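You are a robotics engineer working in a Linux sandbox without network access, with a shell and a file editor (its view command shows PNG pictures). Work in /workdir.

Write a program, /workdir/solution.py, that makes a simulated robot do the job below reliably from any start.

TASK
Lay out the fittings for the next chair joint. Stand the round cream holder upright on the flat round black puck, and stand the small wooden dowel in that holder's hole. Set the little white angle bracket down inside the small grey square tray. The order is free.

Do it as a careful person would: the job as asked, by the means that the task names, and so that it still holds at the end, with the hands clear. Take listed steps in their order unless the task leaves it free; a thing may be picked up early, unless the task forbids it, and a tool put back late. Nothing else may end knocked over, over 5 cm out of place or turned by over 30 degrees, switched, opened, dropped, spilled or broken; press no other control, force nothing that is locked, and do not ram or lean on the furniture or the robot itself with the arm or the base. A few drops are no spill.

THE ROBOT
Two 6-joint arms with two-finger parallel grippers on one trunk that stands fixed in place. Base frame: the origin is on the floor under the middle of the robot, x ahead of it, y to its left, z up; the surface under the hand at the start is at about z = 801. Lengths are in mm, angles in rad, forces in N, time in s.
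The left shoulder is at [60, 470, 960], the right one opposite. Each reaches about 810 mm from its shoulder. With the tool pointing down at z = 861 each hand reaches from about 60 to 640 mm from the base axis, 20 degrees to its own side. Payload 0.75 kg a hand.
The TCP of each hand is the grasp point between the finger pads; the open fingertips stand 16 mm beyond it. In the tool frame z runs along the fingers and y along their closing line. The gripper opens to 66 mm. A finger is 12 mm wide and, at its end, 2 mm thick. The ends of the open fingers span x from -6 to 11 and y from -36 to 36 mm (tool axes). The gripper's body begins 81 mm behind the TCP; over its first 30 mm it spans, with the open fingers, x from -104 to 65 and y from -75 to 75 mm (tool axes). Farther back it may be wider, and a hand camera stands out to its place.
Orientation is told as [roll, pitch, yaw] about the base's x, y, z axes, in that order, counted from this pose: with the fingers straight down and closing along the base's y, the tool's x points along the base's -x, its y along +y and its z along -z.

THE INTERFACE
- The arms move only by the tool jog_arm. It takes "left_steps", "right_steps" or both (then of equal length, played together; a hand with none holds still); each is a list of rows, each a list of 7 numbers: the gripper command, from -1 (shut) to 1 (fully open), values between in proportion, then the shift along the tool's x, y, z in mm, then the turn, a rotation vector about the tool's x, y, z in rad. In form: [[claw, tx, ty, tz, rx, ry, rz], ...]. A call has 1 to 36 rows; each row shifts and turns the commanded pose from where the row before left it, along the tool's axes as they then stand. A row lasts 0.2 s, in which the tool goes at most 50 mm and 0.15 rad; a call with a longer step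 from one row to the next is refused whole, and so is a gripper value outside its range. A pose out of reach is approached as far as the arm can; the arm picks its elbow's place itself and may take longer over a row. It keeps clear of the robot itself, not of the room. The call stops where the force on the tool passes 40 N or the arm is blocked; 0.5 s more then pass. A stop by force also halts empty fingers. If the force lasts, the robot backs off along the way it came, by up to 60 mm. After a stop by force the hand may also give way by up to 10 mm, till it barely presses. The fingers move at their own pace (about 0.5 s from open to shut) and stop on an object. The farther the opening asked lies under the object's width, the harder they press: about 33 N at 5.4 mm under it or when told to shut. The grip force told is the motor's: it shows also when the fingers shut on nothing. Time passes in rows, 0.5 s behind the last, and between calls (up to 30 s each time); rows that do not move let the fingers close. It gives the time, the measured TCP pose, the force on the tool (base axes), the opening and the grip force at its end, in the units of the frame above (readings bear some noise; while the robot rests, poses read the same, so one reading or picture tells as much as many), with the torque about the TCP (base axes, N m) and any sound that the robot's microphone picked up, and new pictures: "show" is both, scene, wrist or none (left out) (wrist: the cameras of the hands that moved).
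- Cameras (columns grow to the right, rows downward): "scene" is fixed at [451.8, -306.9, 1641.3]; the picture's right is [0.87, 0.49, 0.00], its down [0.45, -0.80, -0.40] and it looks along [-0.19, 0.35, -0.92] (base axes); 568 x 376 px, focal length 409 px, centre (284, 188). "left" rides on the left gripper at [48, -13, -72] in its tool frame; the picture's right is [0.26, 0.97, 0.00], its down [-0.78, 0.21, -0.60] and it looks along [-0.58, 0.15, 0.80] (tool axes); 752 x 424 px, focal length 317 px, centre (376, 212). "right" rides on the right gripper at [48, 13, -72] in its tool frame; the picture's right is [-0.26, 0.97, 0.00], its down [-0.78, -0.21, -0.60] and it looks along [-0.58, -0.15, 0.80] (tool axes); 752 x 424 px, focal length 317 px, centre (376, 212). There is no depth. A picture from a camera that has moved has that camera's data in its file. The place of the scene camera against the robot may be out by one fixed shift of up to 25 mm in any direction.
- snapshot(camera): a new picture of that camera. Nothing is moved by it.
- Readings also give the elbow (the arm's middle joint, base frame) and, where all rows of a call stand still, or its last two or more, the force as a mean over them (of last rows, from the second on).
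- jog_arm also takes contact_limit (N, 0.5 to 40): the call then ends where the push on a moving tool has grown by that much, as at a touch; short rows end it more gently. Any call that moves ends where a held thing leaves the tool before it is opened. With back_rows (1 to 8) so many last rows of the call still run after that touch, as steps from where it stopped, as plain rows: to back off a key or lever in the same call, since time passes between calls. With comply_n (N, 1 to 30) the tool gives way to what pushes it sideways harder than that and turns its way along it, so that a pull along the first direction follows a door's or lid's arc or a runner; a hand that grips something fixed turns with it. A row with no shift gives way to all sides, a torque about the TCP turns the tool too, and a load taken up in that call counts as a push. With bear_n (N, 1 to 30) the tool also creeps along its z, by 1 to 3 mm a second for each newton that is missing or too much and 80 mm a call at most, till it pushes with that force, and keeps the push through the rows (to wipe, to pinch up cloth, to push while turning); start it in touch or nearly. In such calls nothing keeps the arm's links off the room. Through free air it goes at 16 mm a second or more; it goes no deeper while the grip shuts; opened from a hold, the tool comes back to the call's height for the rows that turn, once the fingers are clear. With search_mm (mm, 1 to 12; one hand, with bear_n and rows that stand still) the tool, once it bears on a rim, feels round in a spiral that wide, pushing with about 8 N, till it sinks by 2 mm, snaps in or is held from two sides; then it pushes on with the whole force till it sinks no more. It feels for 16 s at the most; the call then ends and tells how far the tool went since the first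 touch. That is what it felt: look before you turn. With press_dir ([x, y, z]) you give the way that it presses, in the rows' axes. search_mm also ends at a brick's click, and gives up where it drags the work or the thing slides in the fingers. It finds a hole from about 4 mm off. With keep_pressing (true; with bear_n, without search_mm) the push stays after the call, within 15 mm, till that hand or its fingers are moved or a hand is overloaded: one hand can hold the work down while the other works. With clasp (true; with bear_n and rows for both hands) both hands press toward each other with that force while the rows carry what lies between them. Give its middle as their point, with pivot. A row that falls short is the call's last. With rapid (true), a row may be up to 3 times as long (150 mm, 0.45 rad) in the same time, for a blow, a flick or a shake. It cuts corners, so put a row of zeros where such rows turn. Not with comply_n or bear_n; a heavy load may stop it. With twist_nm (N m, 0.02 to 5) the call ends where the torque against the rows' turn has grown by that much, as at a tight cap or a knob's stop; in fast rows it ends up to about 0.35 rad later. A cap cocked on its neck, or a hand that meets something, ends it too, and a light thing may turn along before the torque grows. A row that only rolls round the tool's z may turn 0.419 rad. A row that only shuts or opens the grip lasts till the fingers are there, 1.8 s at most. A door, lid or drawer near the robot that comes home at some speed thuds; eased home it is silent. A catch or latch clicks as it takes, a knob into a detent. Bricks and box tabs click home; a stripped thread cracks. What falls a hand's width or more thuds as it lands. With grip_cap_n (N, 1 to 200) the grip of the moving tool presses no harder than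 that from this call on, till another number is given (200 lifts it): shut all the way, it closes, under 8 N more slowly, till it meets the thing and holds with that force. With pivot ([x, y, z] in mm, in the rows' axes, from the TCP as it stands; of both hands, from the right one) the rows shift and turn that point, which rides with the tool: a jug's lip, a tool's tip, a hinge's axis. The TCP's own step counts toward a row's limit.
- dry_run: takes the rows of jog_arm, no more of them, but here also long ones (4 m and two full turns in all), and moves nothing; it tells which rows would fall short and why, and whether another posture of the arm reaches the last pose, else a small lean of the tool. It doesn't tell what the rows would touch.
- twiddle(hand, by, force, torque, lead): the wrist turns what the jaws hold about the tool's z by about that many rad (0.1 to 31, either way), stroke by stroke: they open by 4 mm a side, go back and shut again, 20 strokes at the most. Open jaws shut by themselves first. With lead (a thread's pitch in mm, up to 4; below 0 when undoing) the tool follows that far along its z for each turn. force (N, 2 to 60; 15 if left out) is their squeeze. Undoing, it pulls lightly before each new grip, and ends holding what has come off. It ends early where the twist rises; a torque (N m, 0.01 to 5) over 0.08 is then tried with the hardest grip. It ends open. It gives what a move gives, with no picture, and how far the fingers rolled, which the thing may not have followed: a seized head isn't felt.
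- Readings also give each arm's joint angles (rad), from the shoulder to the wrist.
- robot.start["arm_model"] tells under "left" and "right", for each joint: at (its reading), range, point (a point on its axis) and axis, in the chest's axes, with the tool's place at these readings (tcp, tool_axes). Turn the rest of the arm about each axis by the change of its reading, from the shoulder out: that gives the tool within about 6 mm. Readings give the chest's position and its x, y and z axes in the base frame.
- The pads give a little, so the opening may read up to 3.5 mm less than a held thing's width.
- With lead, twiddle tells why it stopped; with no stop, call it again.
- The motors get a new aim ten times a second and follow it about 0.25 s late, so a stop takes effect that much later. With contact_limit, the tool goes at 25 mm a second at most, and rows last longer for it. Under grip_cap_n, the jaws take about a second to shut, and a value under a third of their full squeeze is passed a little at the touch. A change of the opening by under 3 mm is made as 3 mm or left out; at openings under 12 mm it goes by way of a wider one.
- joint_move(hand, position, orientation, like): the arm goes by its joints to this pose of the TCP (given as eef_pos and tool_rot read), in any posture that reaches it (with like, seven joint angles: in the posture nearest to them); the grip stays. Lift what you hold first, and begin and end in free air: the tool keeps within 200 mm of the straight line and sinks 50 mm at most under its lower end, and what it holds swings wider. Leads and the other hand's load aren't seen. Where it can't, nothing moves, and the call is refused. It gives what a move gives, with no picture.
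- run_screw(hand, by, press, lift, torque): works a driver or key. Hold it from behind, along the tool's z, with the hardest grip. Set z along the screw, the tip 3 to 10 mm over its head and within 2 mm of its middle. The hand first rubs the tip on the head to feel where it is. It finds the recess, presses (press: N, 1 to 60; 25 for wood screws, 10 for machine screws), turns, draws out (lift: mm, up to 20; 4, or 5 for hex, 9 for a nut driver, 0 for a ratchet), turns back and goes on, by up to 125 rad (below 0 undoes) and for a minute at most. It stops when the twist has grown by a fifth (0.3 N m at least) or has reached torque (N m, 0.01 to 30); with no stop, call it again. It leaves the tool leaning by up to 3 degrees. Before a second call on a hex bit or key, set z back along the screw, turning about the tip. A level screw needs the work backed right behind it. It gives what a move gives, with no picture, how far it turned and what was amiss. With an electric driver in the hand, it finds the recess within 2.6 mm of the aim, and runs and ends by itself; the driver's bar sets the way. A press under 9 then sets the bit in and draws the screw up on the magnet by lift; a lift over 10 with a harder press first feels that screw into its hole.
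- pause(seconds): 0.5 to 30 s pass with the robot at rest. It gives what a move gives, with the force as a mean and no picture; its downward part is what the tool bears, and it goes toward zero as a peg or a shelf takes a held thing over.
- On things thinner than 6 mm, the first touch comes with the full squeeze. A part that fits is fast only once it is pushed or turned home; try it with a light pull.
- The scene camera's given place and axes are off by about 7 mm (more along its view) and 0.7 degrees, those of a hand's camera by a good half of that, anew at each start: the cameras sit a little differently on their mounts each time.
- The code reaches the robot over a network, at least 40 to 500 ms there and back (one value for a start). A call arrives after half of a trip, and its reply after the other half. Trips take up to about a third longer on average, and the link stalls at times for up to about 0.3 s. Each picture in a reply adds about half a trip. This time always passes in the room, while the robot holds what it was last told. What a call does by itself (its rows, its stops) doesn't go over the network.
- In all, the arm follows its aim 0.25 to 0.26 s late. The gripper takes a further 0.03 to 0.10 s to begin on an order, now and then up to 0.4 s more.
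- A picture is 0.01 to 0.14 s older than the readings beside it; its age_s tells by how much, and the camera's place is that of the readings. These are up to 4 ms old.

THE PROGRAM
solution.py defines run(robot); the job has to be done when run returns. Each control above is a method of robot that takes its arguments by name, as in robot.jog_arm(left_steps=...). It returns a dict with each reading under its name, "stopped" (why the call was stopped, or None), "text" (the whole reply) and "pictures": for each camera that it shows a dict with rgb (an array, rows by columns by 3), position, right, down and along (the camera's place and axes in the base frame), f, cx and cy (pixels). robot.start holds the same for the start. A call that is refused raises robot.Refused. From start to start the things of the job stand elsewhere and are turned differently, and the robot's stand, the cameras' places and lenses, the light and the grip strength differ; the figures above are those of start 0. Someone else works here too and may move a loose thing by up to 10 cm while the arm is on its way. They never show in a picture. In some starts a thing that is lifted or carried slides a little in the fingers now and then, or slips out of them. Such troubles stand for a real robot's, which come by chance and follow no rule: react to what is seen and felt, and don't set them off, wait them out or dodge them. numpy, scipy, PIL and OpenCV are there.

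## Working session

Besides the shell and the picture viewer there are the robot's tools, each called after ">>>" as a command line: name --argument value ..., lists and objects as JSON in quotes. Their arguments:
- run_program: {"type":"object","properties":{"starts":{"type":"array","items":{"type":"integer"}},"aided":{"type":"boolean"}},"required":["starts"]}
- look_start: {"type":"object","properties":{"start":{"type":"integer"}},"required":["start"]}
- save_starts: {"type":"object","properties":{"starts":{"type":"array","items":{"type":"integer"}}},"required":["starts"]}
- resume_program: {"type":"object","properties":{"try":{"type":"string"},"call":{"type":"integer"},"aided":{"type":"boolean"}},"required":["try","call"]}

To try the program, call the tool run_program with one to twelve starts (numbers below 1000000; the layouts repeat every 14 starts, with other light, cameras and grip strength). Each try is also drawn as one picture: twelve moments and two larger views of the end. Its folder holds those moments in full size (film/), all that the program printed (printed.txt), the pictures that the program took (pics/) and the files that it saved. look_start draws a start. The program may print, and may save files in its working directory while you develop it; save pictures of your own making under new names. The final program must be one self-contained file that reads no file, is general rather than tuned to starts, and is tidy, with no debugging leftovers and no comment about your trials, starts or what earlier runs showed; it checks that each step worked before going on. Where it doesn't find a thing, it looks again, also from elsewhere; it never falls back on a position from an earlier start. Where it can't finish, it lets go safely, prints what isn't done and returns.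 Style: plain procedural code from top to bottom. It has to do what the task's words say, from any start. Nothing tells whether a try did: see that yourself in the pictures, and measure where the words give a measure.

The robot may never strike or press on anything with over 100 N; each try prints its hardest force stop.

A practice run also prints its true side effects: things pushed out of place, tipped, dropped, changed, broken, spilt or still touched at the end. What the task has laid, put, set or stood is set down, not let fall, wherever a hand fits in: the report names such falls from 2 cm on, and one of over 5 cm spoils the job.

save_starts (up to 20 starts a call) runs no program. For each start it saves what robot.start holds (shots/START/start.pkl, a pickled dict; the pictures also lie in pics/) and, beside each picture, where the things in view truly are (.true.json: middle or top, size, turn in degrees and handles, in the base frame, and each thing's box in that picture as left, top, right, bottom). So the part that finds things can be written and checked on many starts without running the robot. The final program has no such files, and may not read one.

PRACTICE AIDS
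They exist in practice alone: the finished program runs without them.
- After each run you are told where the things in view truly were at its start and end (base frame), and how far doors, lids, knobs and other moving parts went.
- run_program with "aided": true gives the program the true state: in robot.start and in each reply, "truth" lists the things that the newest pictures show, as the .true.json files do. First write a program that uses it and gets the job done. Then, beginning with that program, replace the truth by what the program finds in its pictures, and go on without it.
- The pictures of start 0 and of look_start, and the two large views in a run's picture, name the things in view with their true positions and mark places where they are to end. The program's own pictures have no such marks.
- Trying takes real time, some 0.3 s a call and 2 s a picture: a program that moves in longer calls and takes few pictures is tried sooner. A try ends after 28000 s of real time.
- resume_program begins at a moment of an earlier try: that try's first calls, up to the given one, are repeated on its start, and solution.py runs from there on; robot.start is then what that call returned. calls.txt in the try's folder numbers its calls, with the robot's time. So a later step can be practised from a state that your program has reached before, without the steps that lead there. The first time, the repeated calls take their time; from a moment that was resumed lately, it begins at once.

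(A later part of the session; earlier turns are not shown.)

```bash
            return note(w, kind, found, hand)
    raise Trouble(f"the {kind} is nowhere to be seen")


def spot(w, hand, view, kind):
    """Finds a thing in a hand's view, where it was last seen or wherever it has been moved to nearby."""
    near = middle(kind, w.at[kind])
    found = find(view, kind, near) or find(view, kind, near, 140)
    if found:
        note(w, kind, found, hand)
    return found


def inspect(w, kind, leans):
    """A close look at a thing, if need be from several sides. Gives the view and the thing as found in it."""
    for attempt in range(2):
        if attempt or kind not in w.at:
            search(w, kind)
        options = [(cost, hand, T) for hand in SIDE for cost, T in viewpoints(w, hand, kind, leans, (190, 240, 300))]
        for _ in range(2):
            if options:
                _, hand, T = min(options, key=lambda option: option[0])
                park(w, OTHER[hand])
                travel(w, hand, T)
                view = look(w, hand)
                found = spot(w, hand, view, kind)
                if found:
                    return altered(view, T=turned(view.T, -found.tilt, place(tool(w, hand))))
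                options = [o for o in options if norm(turn_of(inv(T) @ o[2])) > 40 * DEG]
    raise Trouble(f"the {kind} can't be made out")


def dowel_in_holder(w, view):
    holder = w.at["holder"]
    view = altered(covered(view, THINGS["holder"].parts, holder), floor=holder[2, 3] + 35)
    across = np.arange(-3, 3.1, 0.5)
    score, shift = match(view, "dowel", THINGS["dowel"].parts, shifted(holder, UP * 14),
                         grid(across, across, range(-2, 23)), 1.2, least=0.25)
    return score > 0.6 and shift[2] < 6


def holder_on_puck(w, view):
    """Whether the puck shows under the holder and is centred on it; notes its place if it shows."""
    view = covered(view, THINGS["holder"].parts, w.at["holder"], 2)
    under, across = shifted(w.at["holder"], UP * -14), np.arange(-20, 20.1, 0.8)
    score, shift = match(view, "puck", THINGS["puck"].parts, under, grid(across, across, [0]), 1.3, least=0.3)
    if score > 0.6:
        forget(w, "puck")
        w.at["puck"] = shifted(under, shift)
    return score > 0.6 and norm(shift) < 4.5


def bracket_in_tray(w, view):
    tray = w.at["tray"]
    found = find(view, "bracket", place(tray), 30)
    if not found:
        return False
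    lens, centre = place(view.T), middle("bracket", found.T)
    height = tray[2, 3] + JOBS["bracket"].seat + middle("bracket", THINGS["bracket"].rests[found.way])[2]
    centre = lens + (centre - lens) * (height - lens[2]) / (centre[2] - lens[2])
    return np.all(abs(apply(inv(tray), centre)[:2]) < (8, 10))


def next_job(w):
    """Looks at the work as it stands, and names the first thing that is not yet in its place."""
    survey(w)
    view = inspect(w, "holder", (40, 32, 48))
    done = {"dowel": dowel_in_holder(w, view), "holder": holder_on_puck(w, view), "bracket": False}
    if done["dowel"]:
        forget(w, "dowel")
    if all((done["dowel"], done["holder"])):
        done["bracket"] = bracket_in_tray(w, inspect(w, "tray", (0, 10, 20)))
    w.undone = [kind for kind in JOBS if not done[kind]]
    return w.undone[0] if w.undone else None


# ---------------------------------------------------------------- taking and setting down

def approach(w, kind):
    """Brings a hand to where it sees the thing and can go straight in to grip it."""
    hand = None
    for _ in range(5):
        plan = plan_pick(w, kind, hand)
        if plan.hand == hand:
            away = inv(plan.look) @ tool(w, hand)
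            if norm(turn_of(away)) < 14 * DEG and norm(place(away)) < 60:
                return plan
        hand = plan.hand
        park(w, OTHER[hand])
        travel(w, hand, plan.look)
        if not spot(w, hand, without_others(w, look(w, hand), kind), kind):
            raise Trouble(f"the {kind} is not where it was seen")
    raise Trouble(f"the {kind}'s pose stays unclear")


def check_held(w, hand):
    arm = w.arms[hand]
    if abs(opening(w, hand) - arm.width + 1) > (1.7 if arm.width < 5 else 4):
        raise Trouble(f"the {arm.holds} is not in the fingers")


def pick(w, kind):
    """Takes a thing, correcting by the hand's camera on the way in. Gives the hand that holds it."""
    plan = approach(w, kind)
    hand, arm = plan.hand, w.arms[plan.hand]
    grip, w.at[kind] = inv(plan.T) @ plan.D, plan.D
    touches = kind == "dowel"
    move(w, hand, backed_off(plan.T, 55))
    set_opening(w, hand, plan.wide)
    for distance in (14, 5 if touches else 1, None, None, None):
        found = refine(look(w, hand), kind, w.at[kind], 9, least=0.5, tilt=1.5)
        if found.score < THINGS[kind].sure - 0.15:
            raise Trouble(f"the {kind} has moved")
        w.at[kind] = level(w, hand, found.T, found.tilt * (not touches))
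        goal = w.at[kind] @ inv(grip)
        miss = place(backed_off(goal, 5 if touches else 1)) - place(tool(w, hand))
        if distance is None and norm(miss[:2]) < 1.3 and abs(miss[2]) < 2.5:
            break
        move(w, hand, backed_off(goal, distance or (5 if touches else 1)), within=0.8, pace=5)
    if touches:
        ease(w, hand, place(goal) - place(tool(w, hand)) - UP * 3)
    set_opening(w, hand, plan.width + 7)
    set_opening(w, hand, 0)
    arm.holds, arm.grip, arm.width, arm.taken = kind, grip, plan.width, w.at[kind]
    check_held(w, hand)
    move(w, hand, shifted(tool(w, hand), UP * 22), within=6, pace=4)
    check_held(w, hand)
    return hand


def held_unknown(w, hand):
    """The held thing's pose: it can slide and turn between the pads, but hardly across them."""
    T = tool(w, hand)
    return unknown(T @ w.arms[hand].grip, apply(T, PAD), (2.5, 0.4, 2.5), (0.7, 4, 0.7), T)


def watch(w, hand, kind, link):
    """Measures the held thing and its base in both hands' pictures; link is the watching camera's pose
    against the base. Gives the link anew."""
    arm, job = w.arms[hand], JOBS[kind]
    T, B = tool(w, hand), w.at[job.base]
    held = held_unknown(w, hand)
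    base = unknown(B, place(B), 4, (1, 1, 3))
    camera = unknown(B @ link, place(B), 8, 1.5)
    own = look(w, hand)
    side = covered(altered(look(w, OTHER[hand]), T=camera.T), fingers(opening(w, hand)), T)
    seen = []
    for view, moves in ((own, None), (side, camera)):
        seen.append(sighting(altered(view, floor=B[2, 3] + job.rim + 1), kind, held, 7, 0.35, moves))
        seen.append(sighting(covered(view, THINGS[kind].parts, held.T, 4), job.base, base, 6, 0.25, moves))
    fit(seen, [held, base, camera])
    if seen[3].score < 0.5:
        raise Trouble(f"the {job.base} has moved")
    if max(seen[0].score, seen[2].score) < 0.5:
        raise Trouble(f"the {kind} has shifted in the fingers")
    arm.grip = inv(T) @ held.T
    w.at[job.base] = level(w, hand, base.T, base.change[3:] * FLAT)
    return inv(base.T) @ camera.T


def come_beside(w, hand, kind):
    """Carries the held thing to beside its base and finds that base, wherever it stands by then."""
    base = JOBS[kind].base
    for _ in range(4):
        plan, expected = plan_put(w, hand, kind), place(w.at[base])
        travel(w, hand, plan.aside)
        check_held(w, hand)
        view, held = look(w, hand), held_unknown(w, hand)
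        fit([sighting(view, kind, held, 9, 0.4)], [held])
        w.arms[hand].grip = inv(tool(w, hand)) @ held.T
        if spot(w, hand, covered(view, THINGS[kind].parts, held.T), base):
            if norm((place(w.at[base]) - expected)[:2]) < 25:
                return plan
        else:
            found = find(look(w, "scene"), base, expected, 140)
            if not found:
                break
            note(w, base, found)
    raise Trouble(f"the {base} is not where it was seen")


def post_watcher(w, hand, base, post):
    """Brings the watching hand to its post. Gives its camera's pose against the base."""
    travel(w, hand, post)
    view = look(w, hand)
    found = find(view, base, place(w.at[base]))
    if not found:
        raise Trouble(f"the {hand} hand can't see the {base}")
    period = THINGS[base].period
    yaw = heading(w.at[base][:, 0]) - heading(found.T[:, 0])
    return inv(found.T @ about_z(np.round(yaw / period) * period if period else yaw)) @ view.T


def put(w, hand, kind):
    """Centres the held thing over its base, lowers it to its seat and lets go."""
    arm, job = w.arms[hand], JOBS[kind]
    plan = come_beside(w, hand, kind)
    link = post_watcher(w, OTHER[hand], job.base, plan.post)
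    depth = job.rim - job.seat
    move(w, hand, shifted(seat(w, kind, plan.yaw) @ inv(arm.grip), UP * (depth + 13)), within=1)
    for _ in range(20):
        check_held(w, hand)
        link = watch(w, hand, kind, link)
        T, goal = tool(w, hand), seat(w, kind, plan.yaw)
        held = T @ arm.grip
        miss = place(goal) - place(held)
        off, height, turn = norm(miss[:2]), -miss[2], turn_of(goal @ inv(held))
        entered = height < depth - 3 or height < 1.5
        if entered and off < 2.5 * job.play and height < 1.5:
            return release(w, hand)
        if off > job.play * (2.5 if entered else 1) or height > depth + 7:
            T = turned(T, turn * (norm(turn) > 2 * DEG), place(held))
            move(w, hand, shifted(T, miss + UP * (depth + 4)), within=0.6 * job.play, pace=4)
        else:
            ease(w, hand, miss * FLAT * entered - UP * min(height + 1.5, 11))
    raise Trouble(f"the {kind} won't go to its seat")


def release(w, hand):
    arm = w.arms[hand]
    kind, arm.holds = arm.holds, None
    forget(w, kind)
    w.at[kind] = tool(w, hand) @ arm.grip
    set_opening(w, hand, arm.width + 6)
    if kind == "holder":
        set_opening(w, hand, arm.width + 24)
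    move(w, hand, shifted(tool(w, hand), UP * 40), within=8, pace=5)
    set_opening(w, hand, OPEN)


def let_go(w):
    """Sets a thing that is still held back where it was taken from, and opens and raises the hands."""
    for hand, arm in w.arms.items():
        if arm.holds and opening(w, hand) > 0.4 * arm.width:
            park(w, OTHER[hand])
            back = arm.taken @ inv(arm.grip)
            travel(w, hand, shifted(back, UP * 20))
            move(w, hand, shifted(back, UP * 8))
            ease(w, hand, UP * -11)
            release(w, hand)
        arm.holds = None
        if opening(w, hand) < OPEN - 3:
            move(w, hand, shifted(tool(w, hand), UP * 30), within=8)
            set_opening(w, hand, OPEN)


def run(robot):
    start = robot.start
    w = SimpleNamespace(robot=robot, reply=start, arms={}, at={}, way={}, from_scene={}, scene_offsets=[],
                        scene_shift=np.zeros(3), undone=list(JOBS))
    for hand in SIDE:
        T = reading(start, hand)
        w.arms[hand] = SimpleNamespace(aim=T, claw=1.0, trail=TRAIL.copy(), tilt=np.zeros(3), holds=None,
                                       mount=find_mount(start["pictures"][hand], T, opening(w, hand)))
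    for _ in range(12):
        try:
            let_go(w)
            kind = next_job(w)
            if kind is None:
                break
            for needed in (kind, JOBS[kind].base):
                if needed not in w.at:
                    search(w, needed)
            put(w, pick(w, kind), kind)
        except (Trouble, robot.Refused) as trouble:
            print(f"Trying again: {trouble}.")
    let_go(w)
    for hand in SIDE:
        park(w, hand)
    for kind in w.undone:
        print(f"Not done: {JOBS[kind].words}.")
E
cd ../dev; cat > t_plan.py <<'E'
from ld import *
def world(s,hand0=None):
    r=dict(pickle.load(open(f'../shots/{s}/start.pkl','rb')))
    w=SimpleNamespace(reply=r,arms={h:SimpleNamespace(tilt=np.zeros(3),holds=None) for h in SIDE},at={},way={},from_scene={})
    for k,t in truth_of(s).items():
        yaw=t['yaw']*DEG+(np.pi/2 if k=='dowel' else 0); w.at[k]=shifted(about_z(yaw)@THINGS[k].rests[0],[*t['centre'][:2],801]); w.way[k]=0
    return w
def desc(h,T): 
    q=joints(h,T); z=T[:3,2]; yaw=heading(T[:,1])-np.pi/2; lean=np.arctan2(z[:2]@[np.cos(yaw),np.sin(yaw)],-z[2])
    return f"{h[0]} yaw {np.angle(np.exp(1j*yaw))/DEG:4.0f} lean {lean/DEG:3.0f} q {q.round(1)}"
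def setpose(w,h,T,wd):
    w.reply[h+'_eef_pos']=place(T); w.reply[h+'_tool_rot']=Rotation.from_matrix(T[:3,:3]*(-1,1,-1)).as_euler('xyz'); w.reply[h+'_grip_width']=wd
if __name__=='__main__':
  for s in range(14):
    w=world(s); print('layout',s)
    for k in JOBS:
        t=time.time(); p=plan_pick(w,k); t1=time.time(); a=w.arms[p.hand]; a.grip=inv(p.T)@p.D; setpose(w,p.hand,p.T,p.width)
        u=plan_put(w,p.hand,k); T=seat(w,k,u.yaw)@inv(a.grip); o=OTHER[p.hand]
        print(f"  {k:7s} {t1-t:.1f}+{time.time()-t1:.1f}s c={p.cost:.1f}",desc(p.hand,p.T),'->',desc(p.hand,T),'| post',desc(o,u.post)[:20],int(norm(apply(u.post,LENS)-place(T))),(place(u.aside)-place(T)).round())
        if k=='dowel': del w.at[k]
        else: w.at[k]=seat(w,k,u.yaw)
E
python3 t_plan.py
```

```text
layout 0
  dowel   0.1+0.1s c=0.4 l yaw -180 lean -30 q [-1.   0.6  1.8  0.8  0.6  1.5] -> l yaw -132 lean  60 q [-0.6  0.9  1.4 -1.1  1.3  2.2] | post r yaw  124 lean  40  246 [ 29. 110.  23.]
  holder  0.8+0.1s c=0.3 r yaw  109 lean  30 q [ 1.   1.   1.   0.5  0.9 -1.2] -> r yaw   63 lean  30 q [ 0.6  0.9  1.2  0.4  0.7 -0.7] | post l yaw  -21 lean  40  242 [ 37. -41.  22.]
  bracket 0.0+0.0s c=0.3 r yaw  -18 lean  10 q [ 0.7  0.5  1.8 -0.2  0.7  1.2] -> r yaw  -15 lean  10 q [ 0.6  0.6  1.5 -0.2  0.9  1. ] | post l yaw  -92 lean  40  290 [-12. -60.  33.]
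layout 1
  dowel   0.0+0.1s c=0.4 l yaw -180 lean -30 q [-1.   0.6  1.8  0.8  0.6  1.5] -> l yaw  -96 lean  60 q [-0.5  0.8  1.6 -1.5  0.9  2.3] | post r yaw   13 lean  40  247 [62. 95. 23.]
  holder  0.9+0.1s c=0.4 l yaw -109 lean  40 q [-0.6  0.8  1.4 -0.9  0.9  1.8] -> l yaw  -34 lean  40 q [-0.8  1.1  0.7  0.2  0.6 -0.3] | post r yaw   72 lean  48  250 [ 1. 62. 22.]
  bracket 0.1+0.1s c=0.2 r yaw    7 lean  10 q [ 1.1  0.4  1.9 -0.2  0.7  1.2] -> r yaw   20 lean  10 q [ 0.9  0.8  1.2 -0.1  1.   0.6] | post l yaw  -88 lean  48  243 [ 25. -56.  33.]
layout 2
  dowel   0.0+0.1s c=0.3 l yaw -180 lean -30 q [-1.   0.8  1.5  0.7  0.7  1.7] -> l yaw  -96 lean  60 q [-0.8  1.   1.1 -1.4  0.7  1.9] | post r yaw    4 lean  40  246 [-41. 106.  23.]
  holder  0.9+0.1s c=0.2 r yaw  -11 lean  30 q [ 1.   0.8  1.3 -0.6  0.9  1.6] -> r yaw   18 lean  30 q [ 0.8  1.   0.9 -0.3  0.8  0.7] | post l yaw  -77 lean  48  249 [ -2. -55.  22.]
  bracket 0.0+0.1s c=0.2 r yaw    3 lean  10 q [ 0.5  0.4  2.  -0.1  0.6  0.6] -> r yaw   65 lean  10 q [ 0.7  0.9  1.1  0.1  1.  -0.5] | post l yaw  -25 lean  48  243 [ 57. -22.  33.]
layout 3
  dowel   0.0+0.1s c=0.8 l yaw    0 lean -30 q [-0.6  1.1  0.9 -0.3  1.6 -0.6] -> l yaw -132 lean  60 q [-0.6  0.8  1.5 -1.1  1.3  2.3] | post r yaw  111 lean  40  248 [ 29. 110.  23.]
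  holder  0.8+0.1s c=0.6 r yaw  111 lean  40 q [ 1.   1.   1.   0.8  0.8 -1.4] -> r yaw   32 lean  40 q [ 0.7  1.2  0.6 -0.1  0.7  0.2] | post l yaw  -72 lean  48  250 [ -2. -62.  22.]
  bracket 0.0+0.1s c=0.2 r yaw  175 lean  10 q [ 1.   0.4  1.9  0.2  0.9 -2.2] -> r yaw   22 lean  10 q [ 0.9  0.9  1.1 -0.1  1.   0.6] | post l yaw  -86 lean  48  260 [ 20. -38.  33.]
layout 4
  dowel   0.0+0.1s c=0.6 l yaw -180 lean -30 q [-0.9  0.7  1.7  0.8  0.6  1.6] -> l yaw  -96 lean  60 q [-0.6  0.8  1.7 -1.5  0.9  2.3] | post r yaw   14 lean  40  247 [62. 95. 23.]
  holder  0.9+0.1s c=0.4 l yaw -110 lean  40 q [-0.6  0.8  1.4 -0.9  0.9  1.8] -> l yaw  -36 lean  40 q [-0.8  1.2  0.6  0.1  0.6 -0.2] | post r yaw   72 lean  48  250 [ 3. 62. 22.]
  bracket 0.0+0.1s c=0.5 r yaw  -56 lean  20 q [ 0.7  1.   1.  -0.4  1.2  1.8] -> r yaw   28 lean  20 q [ 0.9  1.   1.  -0.2  0.9  0.5] | post l yaw  -82 lean  48  243 [ 25. -57.  33.]
layout 5
  dowel   0.1+0.1s c=0.4 l yaw -180 lean -30 q [-1.   0.6  1.8  0.8  0.6  1.5] -> l yaw  -96 lean  60 q [-0.6  0.7  1.7 -1.6  0.9  2.3] | post r yaw   15 lean  40  247 [62. 95. 23.]
  holder  0.9+0.1s c=0.3 l yaw -114 lean  35 q [-0.7  0.8  1.4 -0.8  0.9  1.7] -> l yaw  -21 lean  35 q [-0.7  1.1  0.7  0.3  0.7 -0.4] | post r yaw   75 lean  48  249 [-6. 58. 22.]
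  bracket 0.0+0.1s c=0.2 r yaw   66 lean  10 q [ 0.8  0.5  1.8  0.1  0.7 -0.4] -> r yaw  157 lean  10 q [ 0.8  1.   0.9  0.2  1.3 -2. ] | post l yaw -102 lean  40  257 [-20. -38.  33.]
layout 6
  dowel   0.0+0.1s c=0.4 l yaw -180 lean -30 q [-1.   0.6  1.8  0.8  0.6  1.5] -> l yaw  -96 lean  60 q [-0.7  1.   1.1 -1.4  0.8  1.9] | post r yaw    4 lean  40  246 [-41. 106.  23.]
  holder  0.6+0.1s c=0.3 r yaw    4 lean  30 q [ 1.   0.8  1.3 -0.6  0.8  1.3] -> r yaw   19 lean  30 q [ 0.9  1.   0.9 -0.4  0.8  0.7] | post l yaw  -78 lean  48  249 [ -1. -55.  22.]
  bracket 0.0+0.0s c=0.1 r yaw   14 lean  10 q [ 1.   0.7  1.4 -0.2  0.9  0.8] -> r yaw   66 lean  10 q [ 0.6  0.7  1.5  0.1  0.8 -0.6] | post l yaw  -30 lean  48  243 [ 58. -21.  33.]
layout 7
  dowel   0.1+0.1s c=0.4 l yaw -180 lean -30 q [-1.   0.6  1.8  0.8  0.6  1.5] -> l yaw  -84 lean  60 q [-0.4  0.7  1.7 -1.6  0.8  2.3] | post r yaw   27 lean  40  247 [ 41. 106.  23.]
  holder  1.2+0.3s c=0.2 l yaw -102 lean  30 q [-0.6  0.8  1.3 -0.6  0.9  1.6] -> l yaw  -16 lean  30 q [-0.9  1.1  0.8  0.4  0.9 -0.8] | post r yaw   77 lean  48  249 [-4. 55. 22.]
  bracket 0.1+0.1s c=0.8 r yaw  -18 lean  10 q [ 0.8  0.6  1.7 -0.2  0.8  1.3] -> r yaw   36 lean  10 q [ 0.8  0.7  1.4 -0.   0.8  0.2] | post l yaw  -45 lean  40  290 [ 39. -47.  33.]
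layout 8
  dowel   0.1+0.2s c=0.4 l yaw -180 lean -30 q [-1.   0.6  1.8  0.8  0.6  1.5] -> l yaw  -96 lean  60 q [-0.6  0.9  1.4 -1.4  0.9  2.1] | post r yaw    8 lean  40  246 [-41. 106.  23.]
  holder  1.4+0.1s c=0.5 r yaw   98 lean  35 q [ 0.8  1.   1.   0.7  0.9 -1.3] -> r yaw   30 lean  35 q [ 0.7  1.1  0.8 -0.2  0.7  0.3] | post l yaw  -75 lean  48  249 [  4. -58.  22.]
  bracket 0.0+0.0s c=0.1 r yaw   46 lean  10 q [ 1.   0.7  1.4 -0.   0.8  0.2] -> r yaw   50 lean  10 q [ 0.6  0.6  1.6  0.1  0.8 -0.4] | post l yaw  -47 lean  40  289 [ 50. -36.  33.]
layout 9
  dowel   0.1+0.1s c=2.2 l yaw -180 lean -22 q [-0.9  0.8  1.4  0.4  0.8  1.9] -> l yaw -132 lean  68 q [-0.5  1.   1.3 -1.1  1.5  2.3] | post r yaw  108 lean  48  215 [ 9. 88.  3.]
  holder  1.5+0.2s c=0.2 l yaw -126 lean  35 q [-0.6  0.8  1.5 -0.7  1.   2. ] -> l yaw  -28 lean  35 q [-0.8  1.1  0.7  0.3  0.8 -0.5] | post r yaw   74 lean  48  249 [ 1. 58. 22.]
  bracket 0.0+0.1s c=0.2 r yaw   51 lean  10 q [ 0.8  0.5  1.8  0.   0.7 -0.1] -> r yaw    4 lean  10 q [ 0.7  1.   1.  -0.1  1.1  0.7] | post l yaw  -84 lean  40  290 [  8. -61.  33.]
layout 10
  dowel   0.1+0.2s c=0.6 l yaw -180 lean -30 q [-1.1  0.7  1.6  0.7  0.7  1.5] -> l yaw -132 lean  60 q [-0.7  0.9  1.3 -1.1  1.3  2.2] | post r yaw  123 lean  40  246 [ 29. 110.  23.]
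  holder  1.5+0.1s c=0.5 l yaw -122 lean  45 q [-0.8  0.8  1.4 -1.   1.   2. ] -> l yaw  -39 lean  45 q [-0.6  1.2  0.6 -0.1  0.5  0.1] | post r yaw   71 lean  48  250 [-1. 68. 22.]
  bracket 0.1+0.1s c=0.2 r yaw  -18 lean  10 q [ 0.9  0.4  1.9 -0.2  0.8  1.4] -> r yaw   -6 lean  10 q [ 0.6  0.5  1.8 -0.2  0.7  0.8] | post l yaw  -96 lean  48  261 [ -0. -43.  33.]
layout 11
  dowel   0.1+0.2s c=0.7 l yaw -180 lean -30 q [-1.1  0.7  1.6  0.7  0.7  1.5] -> l yaw -132 lean  60 q [-0.8  0.9  1.3 -1.2  1.2  2.2] | post r yaw  125 lean  40  246 [ 29. 110.  23.]
  holder  1.4+0.2s c=0.2 r yaw  125 lean  30 q [ 0.9  0.8  1.3  0.6  0.9 -1.6] -> r yaw   12 lean  30 q [ 0.8  1.   1.  -0.4  0.8  0.8] | post l yaw  -79 lean  48  248 [ -8. -55.  22.]
  bracket 0.1+0.1s c=0.2 r yaw   88 lean  10 q [ 0.7  0.4  1.9  0.2  0.7 -1. ] -> r yaw    4 lean  10 q [ 0.9  0.9  1.1 -0.1  1.   0.9] | post l yaw  -88 lean  48  243 [  8. -61.  33.]
layout 12
  dowel   0.1+0.1s c=0.9 l yaw -180 lean -30 q [-0.8  0.6  1.8  0.9  0.5  1.6] -> l yaw -132 lean  60 q [-0.5  0.9  1.4 -1.1  1.4  2.3] | post r yaw  109 lean  40  249 [ 29. 110.  23.]
  holder  1.4+0.1s c=0.7 r yaw   34 lean  40 q [ 1.3  1.   1.1 -0.7  0.6  1.2] -> r yaw   31 lean  40 q [ 0.7  1.2  0.6 -0.1  0.7  0.2] | post l yaw  -72 lean  48  249 [ -2. -62.  22.]
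  bracket 0.1+0.1s c=0.1 r yaw    0 lean  10 q [ 0.9  0.6  1.7 -0.2  0.8  1. ] -> r yaw   -5 lean  10 q [ 1.   1.   1.  -0.2  1.1  1.1] | post l yaw -102 lean  48  243 [ -1. -62.  33.]
layout 13
  dowel   0.1+0.1s c=0.5 l yaw -180 lean -30 q [-0.8  0.6  1.8  0.9  0.5  1.6] -> l yaw  -72 lean  60 q [-0.7  1.   1.2 -1.6  0.5  1.9] | post r yaw   16 lean  48  249 [ 18. 112.  23.]
  holder  0.6+0.1s c=0.7 l yaw  -64 lean  30 q [-0.8  1.1  0.8 -0.2  0.8  0.4] -> l yaw  -66 lean  30 q [-0.6  0.9  1.  -0.4  0.8  0.8] | post r yaw   19 lean  48  248 [40. 39. 22.]
  bracket 0.1+0.1s c=0.3 r yaw  133 lean  10 q [ 0.8  0.9  1.1  0.2  1.1 -1.6] -> r yaw  154 lean  10 q [ 0.9  1.   0.9  0.2  1.3 -1.8] | post l yaw -104 lean  40  257 [-22. -36.  33.]
```

```bash
cd /workdir; ls; ls dev src runs; wc -l src/*; cat src/a_geometry.py src/b_vision.py
```

```text
dev
m.png
m_scene.png
m_wrist.png
pics
runs
shots
solution.py
src
start0
dev:
D.npy
X.npy
an1.py
an2.py
arm.py
base.py
chk1.py
geo1.py
geo2.py
kin.py
lag1.py
ld.py
mont.py
st1.py
t2.py
t3.py
t_mount.py
t_plan.py
t_scene.py
vis0.py
z1.py
z2.py

runs:
002_start0
003_start0
004_start0
005_start8

src:
a_geometry.py
b_vision.py
c_motion.py
d_plan.py
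e_work.py
  156 src/a_geometry.py
  239 src/b_vision.py
  158 src/c_motion.py
  172 src/d_plan.py
  339 src/e_work.py
 1064 total
"""Stands the dowel in the holder and the holder on the puck, and sets the bracket in the tray.

Things are found by fitting their outlines to the pictures. The scene camera gives rough places,
a hand's camera guides that hand onto a thing, and the other hand watches while it is set down.
Poses are 4 x 4 matrices in the base frame; lengths are in mm and angles in rad.
"""
from functools import cache
from itertools import product
from types import SimpleNamespace

import cv2
import numpy as np
from numpy.linalg import inv, norm
from scipy.spatial import cKDTree
from scipy.spatial.transform import Rotation

DEG = np.pi / 180
UP = np.array([0.0, 0.0, 1.0])
FLAT = np.array([1.0, 1.0, 0.0])
TABLE = 801.0
BENCH = np.array([[190.0, -430.0], [790.0, 430.0]])
SIDE = {"left": 1, "right": -1}
OTHER = {"left": "right", "right": "left"}
OPEN = 66.0


class Trouble(Exception):
    """A step did not work; the program lets go and takes a fresh look."""


# ---------------------------------------------------------------- poses and shapes

def pose(turn=(0, 0, 0), shift=(0, 0, 0)):
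    T = np.eye(4)
    T[:3, :3] = cv2.Rodrigues(np.array(turn, float))[0]
    T[:3, 3] = shift
    return T


def about_z(angle):
    return pose((0, 0, angle))


def about_y(angle):
    return pose((0, angle, 0))


def place(T):
    return T[:3, 3].copy()


def turn_of(T):
    return Rotation.from_matrix(T[:3, :3]).as_rotvec()


def heading(vector):
    return np.arctan2(vector[1], vector[0])


def apply(T, points):
    return np.asarray(points, float) @ T[:3, :3].T + T[:3, 3]


def shifted(T, shift):
    T = T.copy()
    T[:3, 3] += shift
    return T


def turned(T, turn, pivot):
    return shifted(pose(turn) @ shifted(T, -pivot), pivot)


def between(A, B, share):
    step = inv(A) @ B
    return A @ pose(share * turn_of(step), share * place(step))


def leaning(yaw, lean):
    """The tool's orientation with its fingers leaning from straight down toward that heading."""
    return about_z(yaw) @ about_y(np.pi - lean)


def grid(xs, ys, zs):
    return np.stack(np.meshgrid(xs, ys, zs), -1).reshape(-1, 3).astype(float)


def lathe(*rings):
    angles = np.arange(36) * 10 * DEG
    return np.array([[r * np.cos(a), r * np.sin(a), z] for r, z in rings for a in angles])


def rounded_box(x, y, *rings):
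    return np.vstack([lathe(*rings) + corner for corner in grid((-x, x), (-y, y), [0])])


def thing(parts, rests, period=0.0, rough=0.2, sure=0.8):
    """A thing's convex parts, the ways it can lie on the table, the turn after which it looks the
    same (0 if round), how far its real outline may stray, and the score from which it counts as seen."""
    points = np.vstack(parts)
    return SimpleNamespace(parts=parts, points=points, rests=rests, period=period, rough=rough, sure=sure,
                           middle=(points.min(0) + points.max(0)) / 2)


THINGS = {
    "holder": thing([lathe((20.6, 0), (21.25, 0.7), (21.25, 12.5), (20.6, 13.2)),
                     lathe((12.6, 13), (12.6, 34.3), (12, 35))], [pose()], sure=0.65),
    "dowel": thing([lathe((3.2, 0), (4, 1), (4, 39), (3.2, 40))],
                   [pose((0, 90 * DEG, 0), (-20, 0, 4))], 180 * DEG),
    "tray": thing([rounded_box(20, 22, (2, 0), (3, 1.5), (3, 13), (2.1, 15.1), (0, 16))],
                  [pose()], 180 * DEG, rough=0.4),
    "bracket": thing([grid((-11, 11), (-10, 10), (0, 3)), grid((-11, -8), (-10, 10), (0, 22))],
                     [pose(), pose((90 * DEG, 0, 0), (0, 11, 10)),
                      pose((0, 135 * DEG, 0), (0, 0, 17.7)) @ pose(shift=(11, 0, 0))], 360 * DEG),
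    "puck": thing([lathe((23, 0), (23, 14))], [pose()], rough=0.7, sure=0.6),
}

# For each thing to be moved: what it goes onto, the heights over that base's foot at which it is let go
# and of the rim it has to pass, how well it must be centred, and its width in the fingers.
JOBS = {
    "dowel": SimpleNamespace(base="holder", seat=17.0, rim=35.0, play=0.7, width=8.0,
                             words="the dowel does not stand in the holder"),
    "holder": SimpleNamespace(base="puck", seat=14.0, rim=14.0, play=1.5, width=25.0,
                              words="the holder does not stand on the puck"),
    "bracket": SimpleNamespace(base="tray", seat=5.0, rim=16.0, play=2.0, width=3.0,
                               words="the bracket is not in the tray"),
}


def middle(kind, T):
    return apply(T, THINGS[kind].middle)


def both_fingers(part, opening):
    part = part + (0, opening / 2, 0)
    return [part, part * (1, -1, 1)]


def finger_tips(opening):
    tip, root = grid((-1.3, 8.7), (0, 1.8), [15]), grid((-15.7, 17.3), (3.9, 18.6), [-26])
    return both_fingers(np.vstack([tip, root]), opening)


def fingers(opening):
    knuckle = np.vstack([grid((-14, 17), (3, 21), [-22]), grid((-18, 24), (3, 22), (-33, -42))])
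    return finger_tips(opening) + both_fingers(np.vstack([knuckle, grid((-25, 15), (3, 30), [-65])]), opening)


@cache
def hand_points(opening):
    """Points spread over the fingers, and over the gripper's body and its camera."""
    tip, root = grid((-3, 9), (0, 2), [16]), grid((-18, 26), (2, 22), [-36])
    wedge = np.vstack([tip + share * (root - tip) for share in np.linspace(0, 1, 5)] + [root - (0, 0, 22)])
    body = grid(np.linspace(-104, 65, 10), np.linspace(-75, 75, 9), (-81, -111))
    camera = grid((30, 52, 70), (-32, 0, 32), (-64, -95))
    return np.vstack(both_fingers(wedge, opening)), np.vstack([body, camera])


# ---------------------------------------------------------------- seeing

def camera_pose(picture):
    T = pose(shift=picture["position"])
    u, _, v = np.linalg.svd(np.array([picture["right"], picture["down"], picture["along"]], float).T)
    T[:3, :3] = u @ v
    return T


def project(view, points):
    ahead = (points - view.T[:3, 3]) @ view.T[:3, :3]
    return view.f * ahead[..., :2] / np.maximum(ahead[..., 2:], 1) + view.centre


def pixels_per_mm(view, point):
    return view.f / max((point - place(view.T)) @ view.T[:3, 2], 30)


def sample(image, pixels):
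    flat = pixels.reshape(-1, 2).astype(np.float32)
    padded = np.resize(flat, (len(flat) // 1000 + 1, 1000, 2))
    return cv2.remap(image, padded, None, cv2.INTER_LINEAR).ravel()[:len(flat)].reshape(pixels.shape[:-1])


def on_bench(points, margin=0):
    return ((points[:, :2] > BENCH[0] - margin) & (points[:, :2] < BENCH[1] + margin)).all(1)


def altered(view, **changes):
    return SimpleNamespace(**{**vars(view), **changes})


def covered(view, parts, T, margin=3):
    """A copy of the view in which whatever lies behind these parts is left out."""
    free = view.free.copy()
    for part in parts:
        hull = cv2.convexHull(np.clip(project(view, apply(T, part)), -1e4, 1e4).round().astype(np.int32))
        cv2.fillConvexPoly(free, hull, 0)
        cv2.polylines(free, [hull], True, 0, 2 * margin)
    return altered(view, free=free)


def make_view(picture, T, tool=None, opening=0):
    """A picture with its camera and, for each thing, a map that is 0 on the table and 1 or more on it."""
    rgb = cv2.GaussianBlur(picture["rgb"].astype(np.float32), (0, 0), 0.8)
    view = SimpleNamespace(T=T, f=picture["f"], centre=np.array([picture["cx"], picture["cy"]]) - 0.5,
                           free=np.pad(np.ones(np.subtract(rgb.shape[:2], 6), np.float32), 3),
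                           floor=-np.inf, close=tool is not None)
    if view.close:
        view = covered(view, fingers(opening), tool)
    rows, columns = np.nonzero(view.free[::8, ::8])
    rays = np.c_[(8 * np.c_[columns, rows] - view.centre) / view.f, np.ones(len(rows))] @ T[:3, :3].T
    table = on_bench(place(T) + rays * (T[2, 3] - TABLE) / np.maximum(-rays[:, 2:], 1e-3))
    ground = np.median(rgb[8 * rows, 8 * columns][table if table.sum() > 50 else slice(None)], 0)
    red, green, blue = np.moveaxis(rgb - ground, 2, 0)
    light = (red + green + blue) / ground.sum()
    unit = 4 + 0.16 * ground.mean()
    yellow = ((red + green) / 2 - blue) / unit
    grey = light - np.maximum(yellow - 0.8, 0) * 1.5
    view.maps = {"holder": yellow, "dowel": (red - blue) / (1.8 * unit) + 0.3 * light,
                 "bracket": grey / 0.9, "tray": grey / 0.45, "puck": -light / 0.17, "fingers": -light / 0.2}
    return view


def outline(view, parts, T, count):
    """About so many points on the silhouette of the parts, and its outward normals in the picture."""
    hulls = []
    for part in parts:
        points = apply(T, part)
        pixels = project(view, points)
        order = cv2.convexHull(pixels.astype(np.float32), returnPoints=False)[:, 0]
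        sides = pixels[np.roll(order, -1)] - pixels[order]
        lengths = norm(sides, axis=1) + 1e-9
        hulls.append((points[order], pixels[order], sides[:, ::-1] * (1, -1) / lengths[:, None], lengths))
    step = sum(hull[3].sum() for hull in hulls) / count
    found = []
    for corners, _, normals, lengths in hulls:
        ends = np.cumsum(lengths)
        marks = np.arange(step / 2, ends[-1], step)
        side = np.searchsorted(ends, marks)
        rest = ((ends[side] - marks) / lengths[side])[:, None]
        points = rest * corners[side] + (1 - rest) * corners[(side + 1) % len(corners)]
        beyond = project(view, points) + normals[side] * 0.3 * step
        outer = np.all([(beyond @ n.T - (p * n).sum(1)).max(1) > 0 for _, p, n, _ in hulls], 0)
        outer &= points[:, 2] > view.floor
        found.append((points[outer], normals[side][outer]))
    return map(np.vstack, zip(*found))


def match(view, kind, parts, T, shifts, blur, least=0.6, pull=0.0):
    """The best score (up to 1) that the outline gets at one of these shifts, and that shift.

    The score is the mean contrast across the outline, of which the share `least` has to be in sight.
    """
    points, normals = outline(view, parts, T, 60)
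    across = normals * max(1.3, blur * pixels_per_mm(view, place(T)))
    pixels = project(view, points + shifts[:, None])
    contrast = sample(view.maps[kind], pixels - across) - sample(view.maps[kind], pixels + across)
    seen = sample(view.free, pixels - across) * sample(view.free, pixels + across)
    scores = (np.tanh(1.5 * contrast) * seen).sum(1) / np.maximum(seen.sum(1), least * len(points) + 1)
    best = np.argmax(scores - pull * norm(shifts, axis=1))
    return scores[best], shifts[best]


def snap(view, kind, parts, T, reach, least):
    """The shift, within reach, that lays the outline on the picture: first coarsely, then finely."""
    shift = np.zeros(3)
    for span, step in ((reach, 1.5), (1.5, 0.5)):
        across = np.arange(-(span // step), span // step + 1) * step
        shifts = grid(across, across, 1.5 * across) @ view.T[:3, :3].T
        score, more = match(view, kind, parts, shifted(T, shift), shifts, 1.3 * step, least, pull=0.004)
        shift += more
    return score, shift


def edge_misfit(view, kind, parts, T, span):
    """Outline points, how far the picture's edge lies from each, how that changes with a shift, and weights."""
    points, normals = outline(view, parts, T, 160)
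    pixels = project(view, points)
    scale = pixels_per_mm(view, place(T))
    span = max(1.5, span * scale)
    offsets = np.arange(-span - 1, span + 1.01, 0.5)
    line = pixels[:, None] + offsets[:, None] * normals[:, None]
    profile = sample(view.maps[kind], line)
    fall, offsets = profile[:, :-2] - profile[:, 2:], offsets[1:-1]
    peak = 1 + np.argmax((fall * np.exp(-0.5 * (offsets / span) ** 2))[:, 1:-1], 1)
    before, top, after = (fall[np.arange(len(peak)), peak + k] for k in (-1, 0, 1))
    misfit = offsets[peak] + np.clip((after - before) / np.maximum(2 * top - before - after, 1e-6), -2, 2) / 4
    weight = np.clip(top / 0.25, 0, 1) ** 2 * sample(view.free, line).min(1)
    slope = np.stack([((project(view, points + e) - pixels) * normals).sum(1) for e in np.eye(3) * 0.1], 1)
    return points, misfit / scale, slope * 10 / scale, weight


def unknown(T, pivot, shift, turn, axes=None):
    """A pose to be fitted, with how far it may well be off (mm, degrees) along and about the given axes."""
    axes = np.kron(np.eye(2), np.eye(3) if axes is None else axes[:3, :3])
    spread = np.r_[np.broadcast_to(shift, 3), np.broadcast_to(turn, 3) * DEG]
    return SimpleNamespace(T=T, start=T, pivot=pivot, change=np.zeros(6),
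                           stiffness=axes @ np.diag(spread ** -2.0) @ axes.T)


def sighting(view, kind, body, reach, least=0.6, camera=None, parts=None):
    """A thing's outline in one view; body and camera are the unknown poses that it depends on."""
    return SimpleNamespace(view=view, kind=kind, body=body, reach=reach, least=least, camera=camera, score=0.0,
                           parts=parts or THINGS[kind].parts, rough=0.2 if parts else THINGS[kind].rough)


def fit(sightings, unknowns):
    """Moves the unknown poses until the outlines lie on the edges in the pictures, and scores each sighting."""
    size = 6 * len(unknowns)
    slot = {id(u): slice(6 * i, 6 * i + 6) for i, u in enumerate(unknowns)}
    for stage, span in enumerate((1.5, 1.5, 1.0, 1.0, 0.7, 0.7)):
        normal, pull = np.zeros((size, size)), np.zeros(size)
        for u in unknowns:
            normal[slot[id(u)], slot[id(u)]] = u.stiffness
            pull[slot[id(u)]] = -u.stiffness @ u.change
        for s in sightings:
            shift = np.zeros(3)
            if stage == 0:
                s.score, shift = snap(s.view, s.kind, s.parts, s.body.T, s.reach, s.least)
            if s.score < 0.35:
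                continue
            points, misfit, slope, weight = edge_misfit(s.view, s.kind, s.parts, shifted(s.body.T, shift),
                                                        span + s.rough)
            pixel = 1 / pixels_per_mm(s.view, place(s.body.T))
            noise = np.hypot(s.rough, 0.5 * pixel)
            weight = weight / (1 + (misfit / (noise + 0.3 * span)) ** 2) / (2 * noise) ** 2
            rows = np.zeros((len(points), size))
            for u, sign in ((s.body, 1), (s.camera, -1)):
                if u:
                    rows[:, slot[id(u)]] = sign * np.c_[slope, np.cross(points - u.pivot, slope)]
            # Glare and blur make a whole outline look a little fatter or thinner; that tells nothing.
            weights = np.diag(weight) - np.outer(weight, weight) / (weight.sum() + (0.5 * pixel) ** -2)
            normal += rows.T @ weights @ rows
            pull += rows.T @ weights @ (misfit + slope @ shift)
        step = np.linalg.solve(normal, pull)
        for u in unknowns:
            u.change += step[slot[id(u)]]
            u.T = shifted(turned(u.start, u.change[3:], u.pivot), u.change[:3])
        for s in sightings:
            if s.camera:
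                s.view.T = s.camera.T
    for s in sightings:
        s.score = match(s.view, s.kind, s.parts, s.body.T, np.zeros((1, 3)), 0.7 + s.rough, s.least)[0]


def refine(view, kind, T, reach, least=0.6, tilt=3.0):
    """Fits a thing that stands near this pose: its score, its pose, and by how much it seems tilted."""
    loose = 1 if view.close else 0.01
    body = unknown(T, middle(kind, T), (6, 6, 6 * loose), (tilt * loose, tilt * loose, 12))
    seen = sighting(view, kind, body, reach, least)
    fit([seen], [body])
    return SimpleNamespace(score=seen.score, T=body.T, tilt=body.change[3:] * FLAT)


def candidates(view, kind, spots):
    """Scores the thing in every way that it can lie, at those spots where the picture has its colour."""
    item = THINGS[kind]
    width = 2 * int(5 * min(pixels_per_mm(view, spots.mean(0)), 3)) + 1
    colour = cv2.dilate(cv2.blur(view.maps[kind], (3, 3)) * view.free, np.ones((width, width)))
    spots = spots[sample(colour, project(view, spots + UP * middle(kind, item.rests[0])[2])) > 0.7]
    cells, cell_of = np.unique(spots[:, :2] // 50, axis=0, return_inverse=True)
    found = []
    for cell, (way, rest) in product(range(len(cells)), enumerate(item.rests)):
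        near = np.random.default_rng(0).permutation(spots[cell_of.ravel() == cell])[:1500]
        for yaw in np.arange(0, max(item.period - 0.01, 0.01), 15 * DEG):
            T = shifted(about_z(yaw) @ rest, near.mean(0))
            score, shift = match(view, kind, item.parts, T, near - near.mean(0), 2.2)
            found.append((score - 0.03 * bool(way), shifted(T, shift), way))
            if score < 0.15:
                break
    return sorted(found, key=lambda entry: -entry[0])


def find(view, kind, near=None, reach=50):
    """The thing as this view shows it near a place, or anywhere on the bench; None if it isn't there."""
    low, high = BENCH + [[-30], [30]] if near is None else (near[:2] - reach, near[:2] + reach)
    heights = TABLE + (np.arange(-15, 26, 8) if view.close else np.zeros(1))
    spots = grid(np.arange(low[0], high[0], 2), np.arange(low[1], high[1], 2), heights)
    best, least = None, THINGS[kind].sure
    for score, T, way in candidates(view, kind, spots)[:10]:
        if score > 0.4:
            found = refine(view, kind, T, 3)
            found.way, found.score = way, found.score - 0.03 * bool(way)
            if found.score > least:
                best, least = found, found.score
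    return best


def find_mount(picture, tool, opening):
    """Where a hand's camera really sits on the tool, judged from how it sees the fingertips."""
    mount = inv(tool) @ camera_pose(picture)
    view = make_view(picture, camera_pose(picture), tool, opening)
    view = altered(view, T=mount, free=np.ones_like(view.free), floor=-15)
    tips = unknown(pose(), np.zeros(3), 5, 0.3)
    fit([sighting(view, "fingers", tips, 10.5, parts=finger_tips(opening))], [tips])
    return inv(tips.T) @ mount
```

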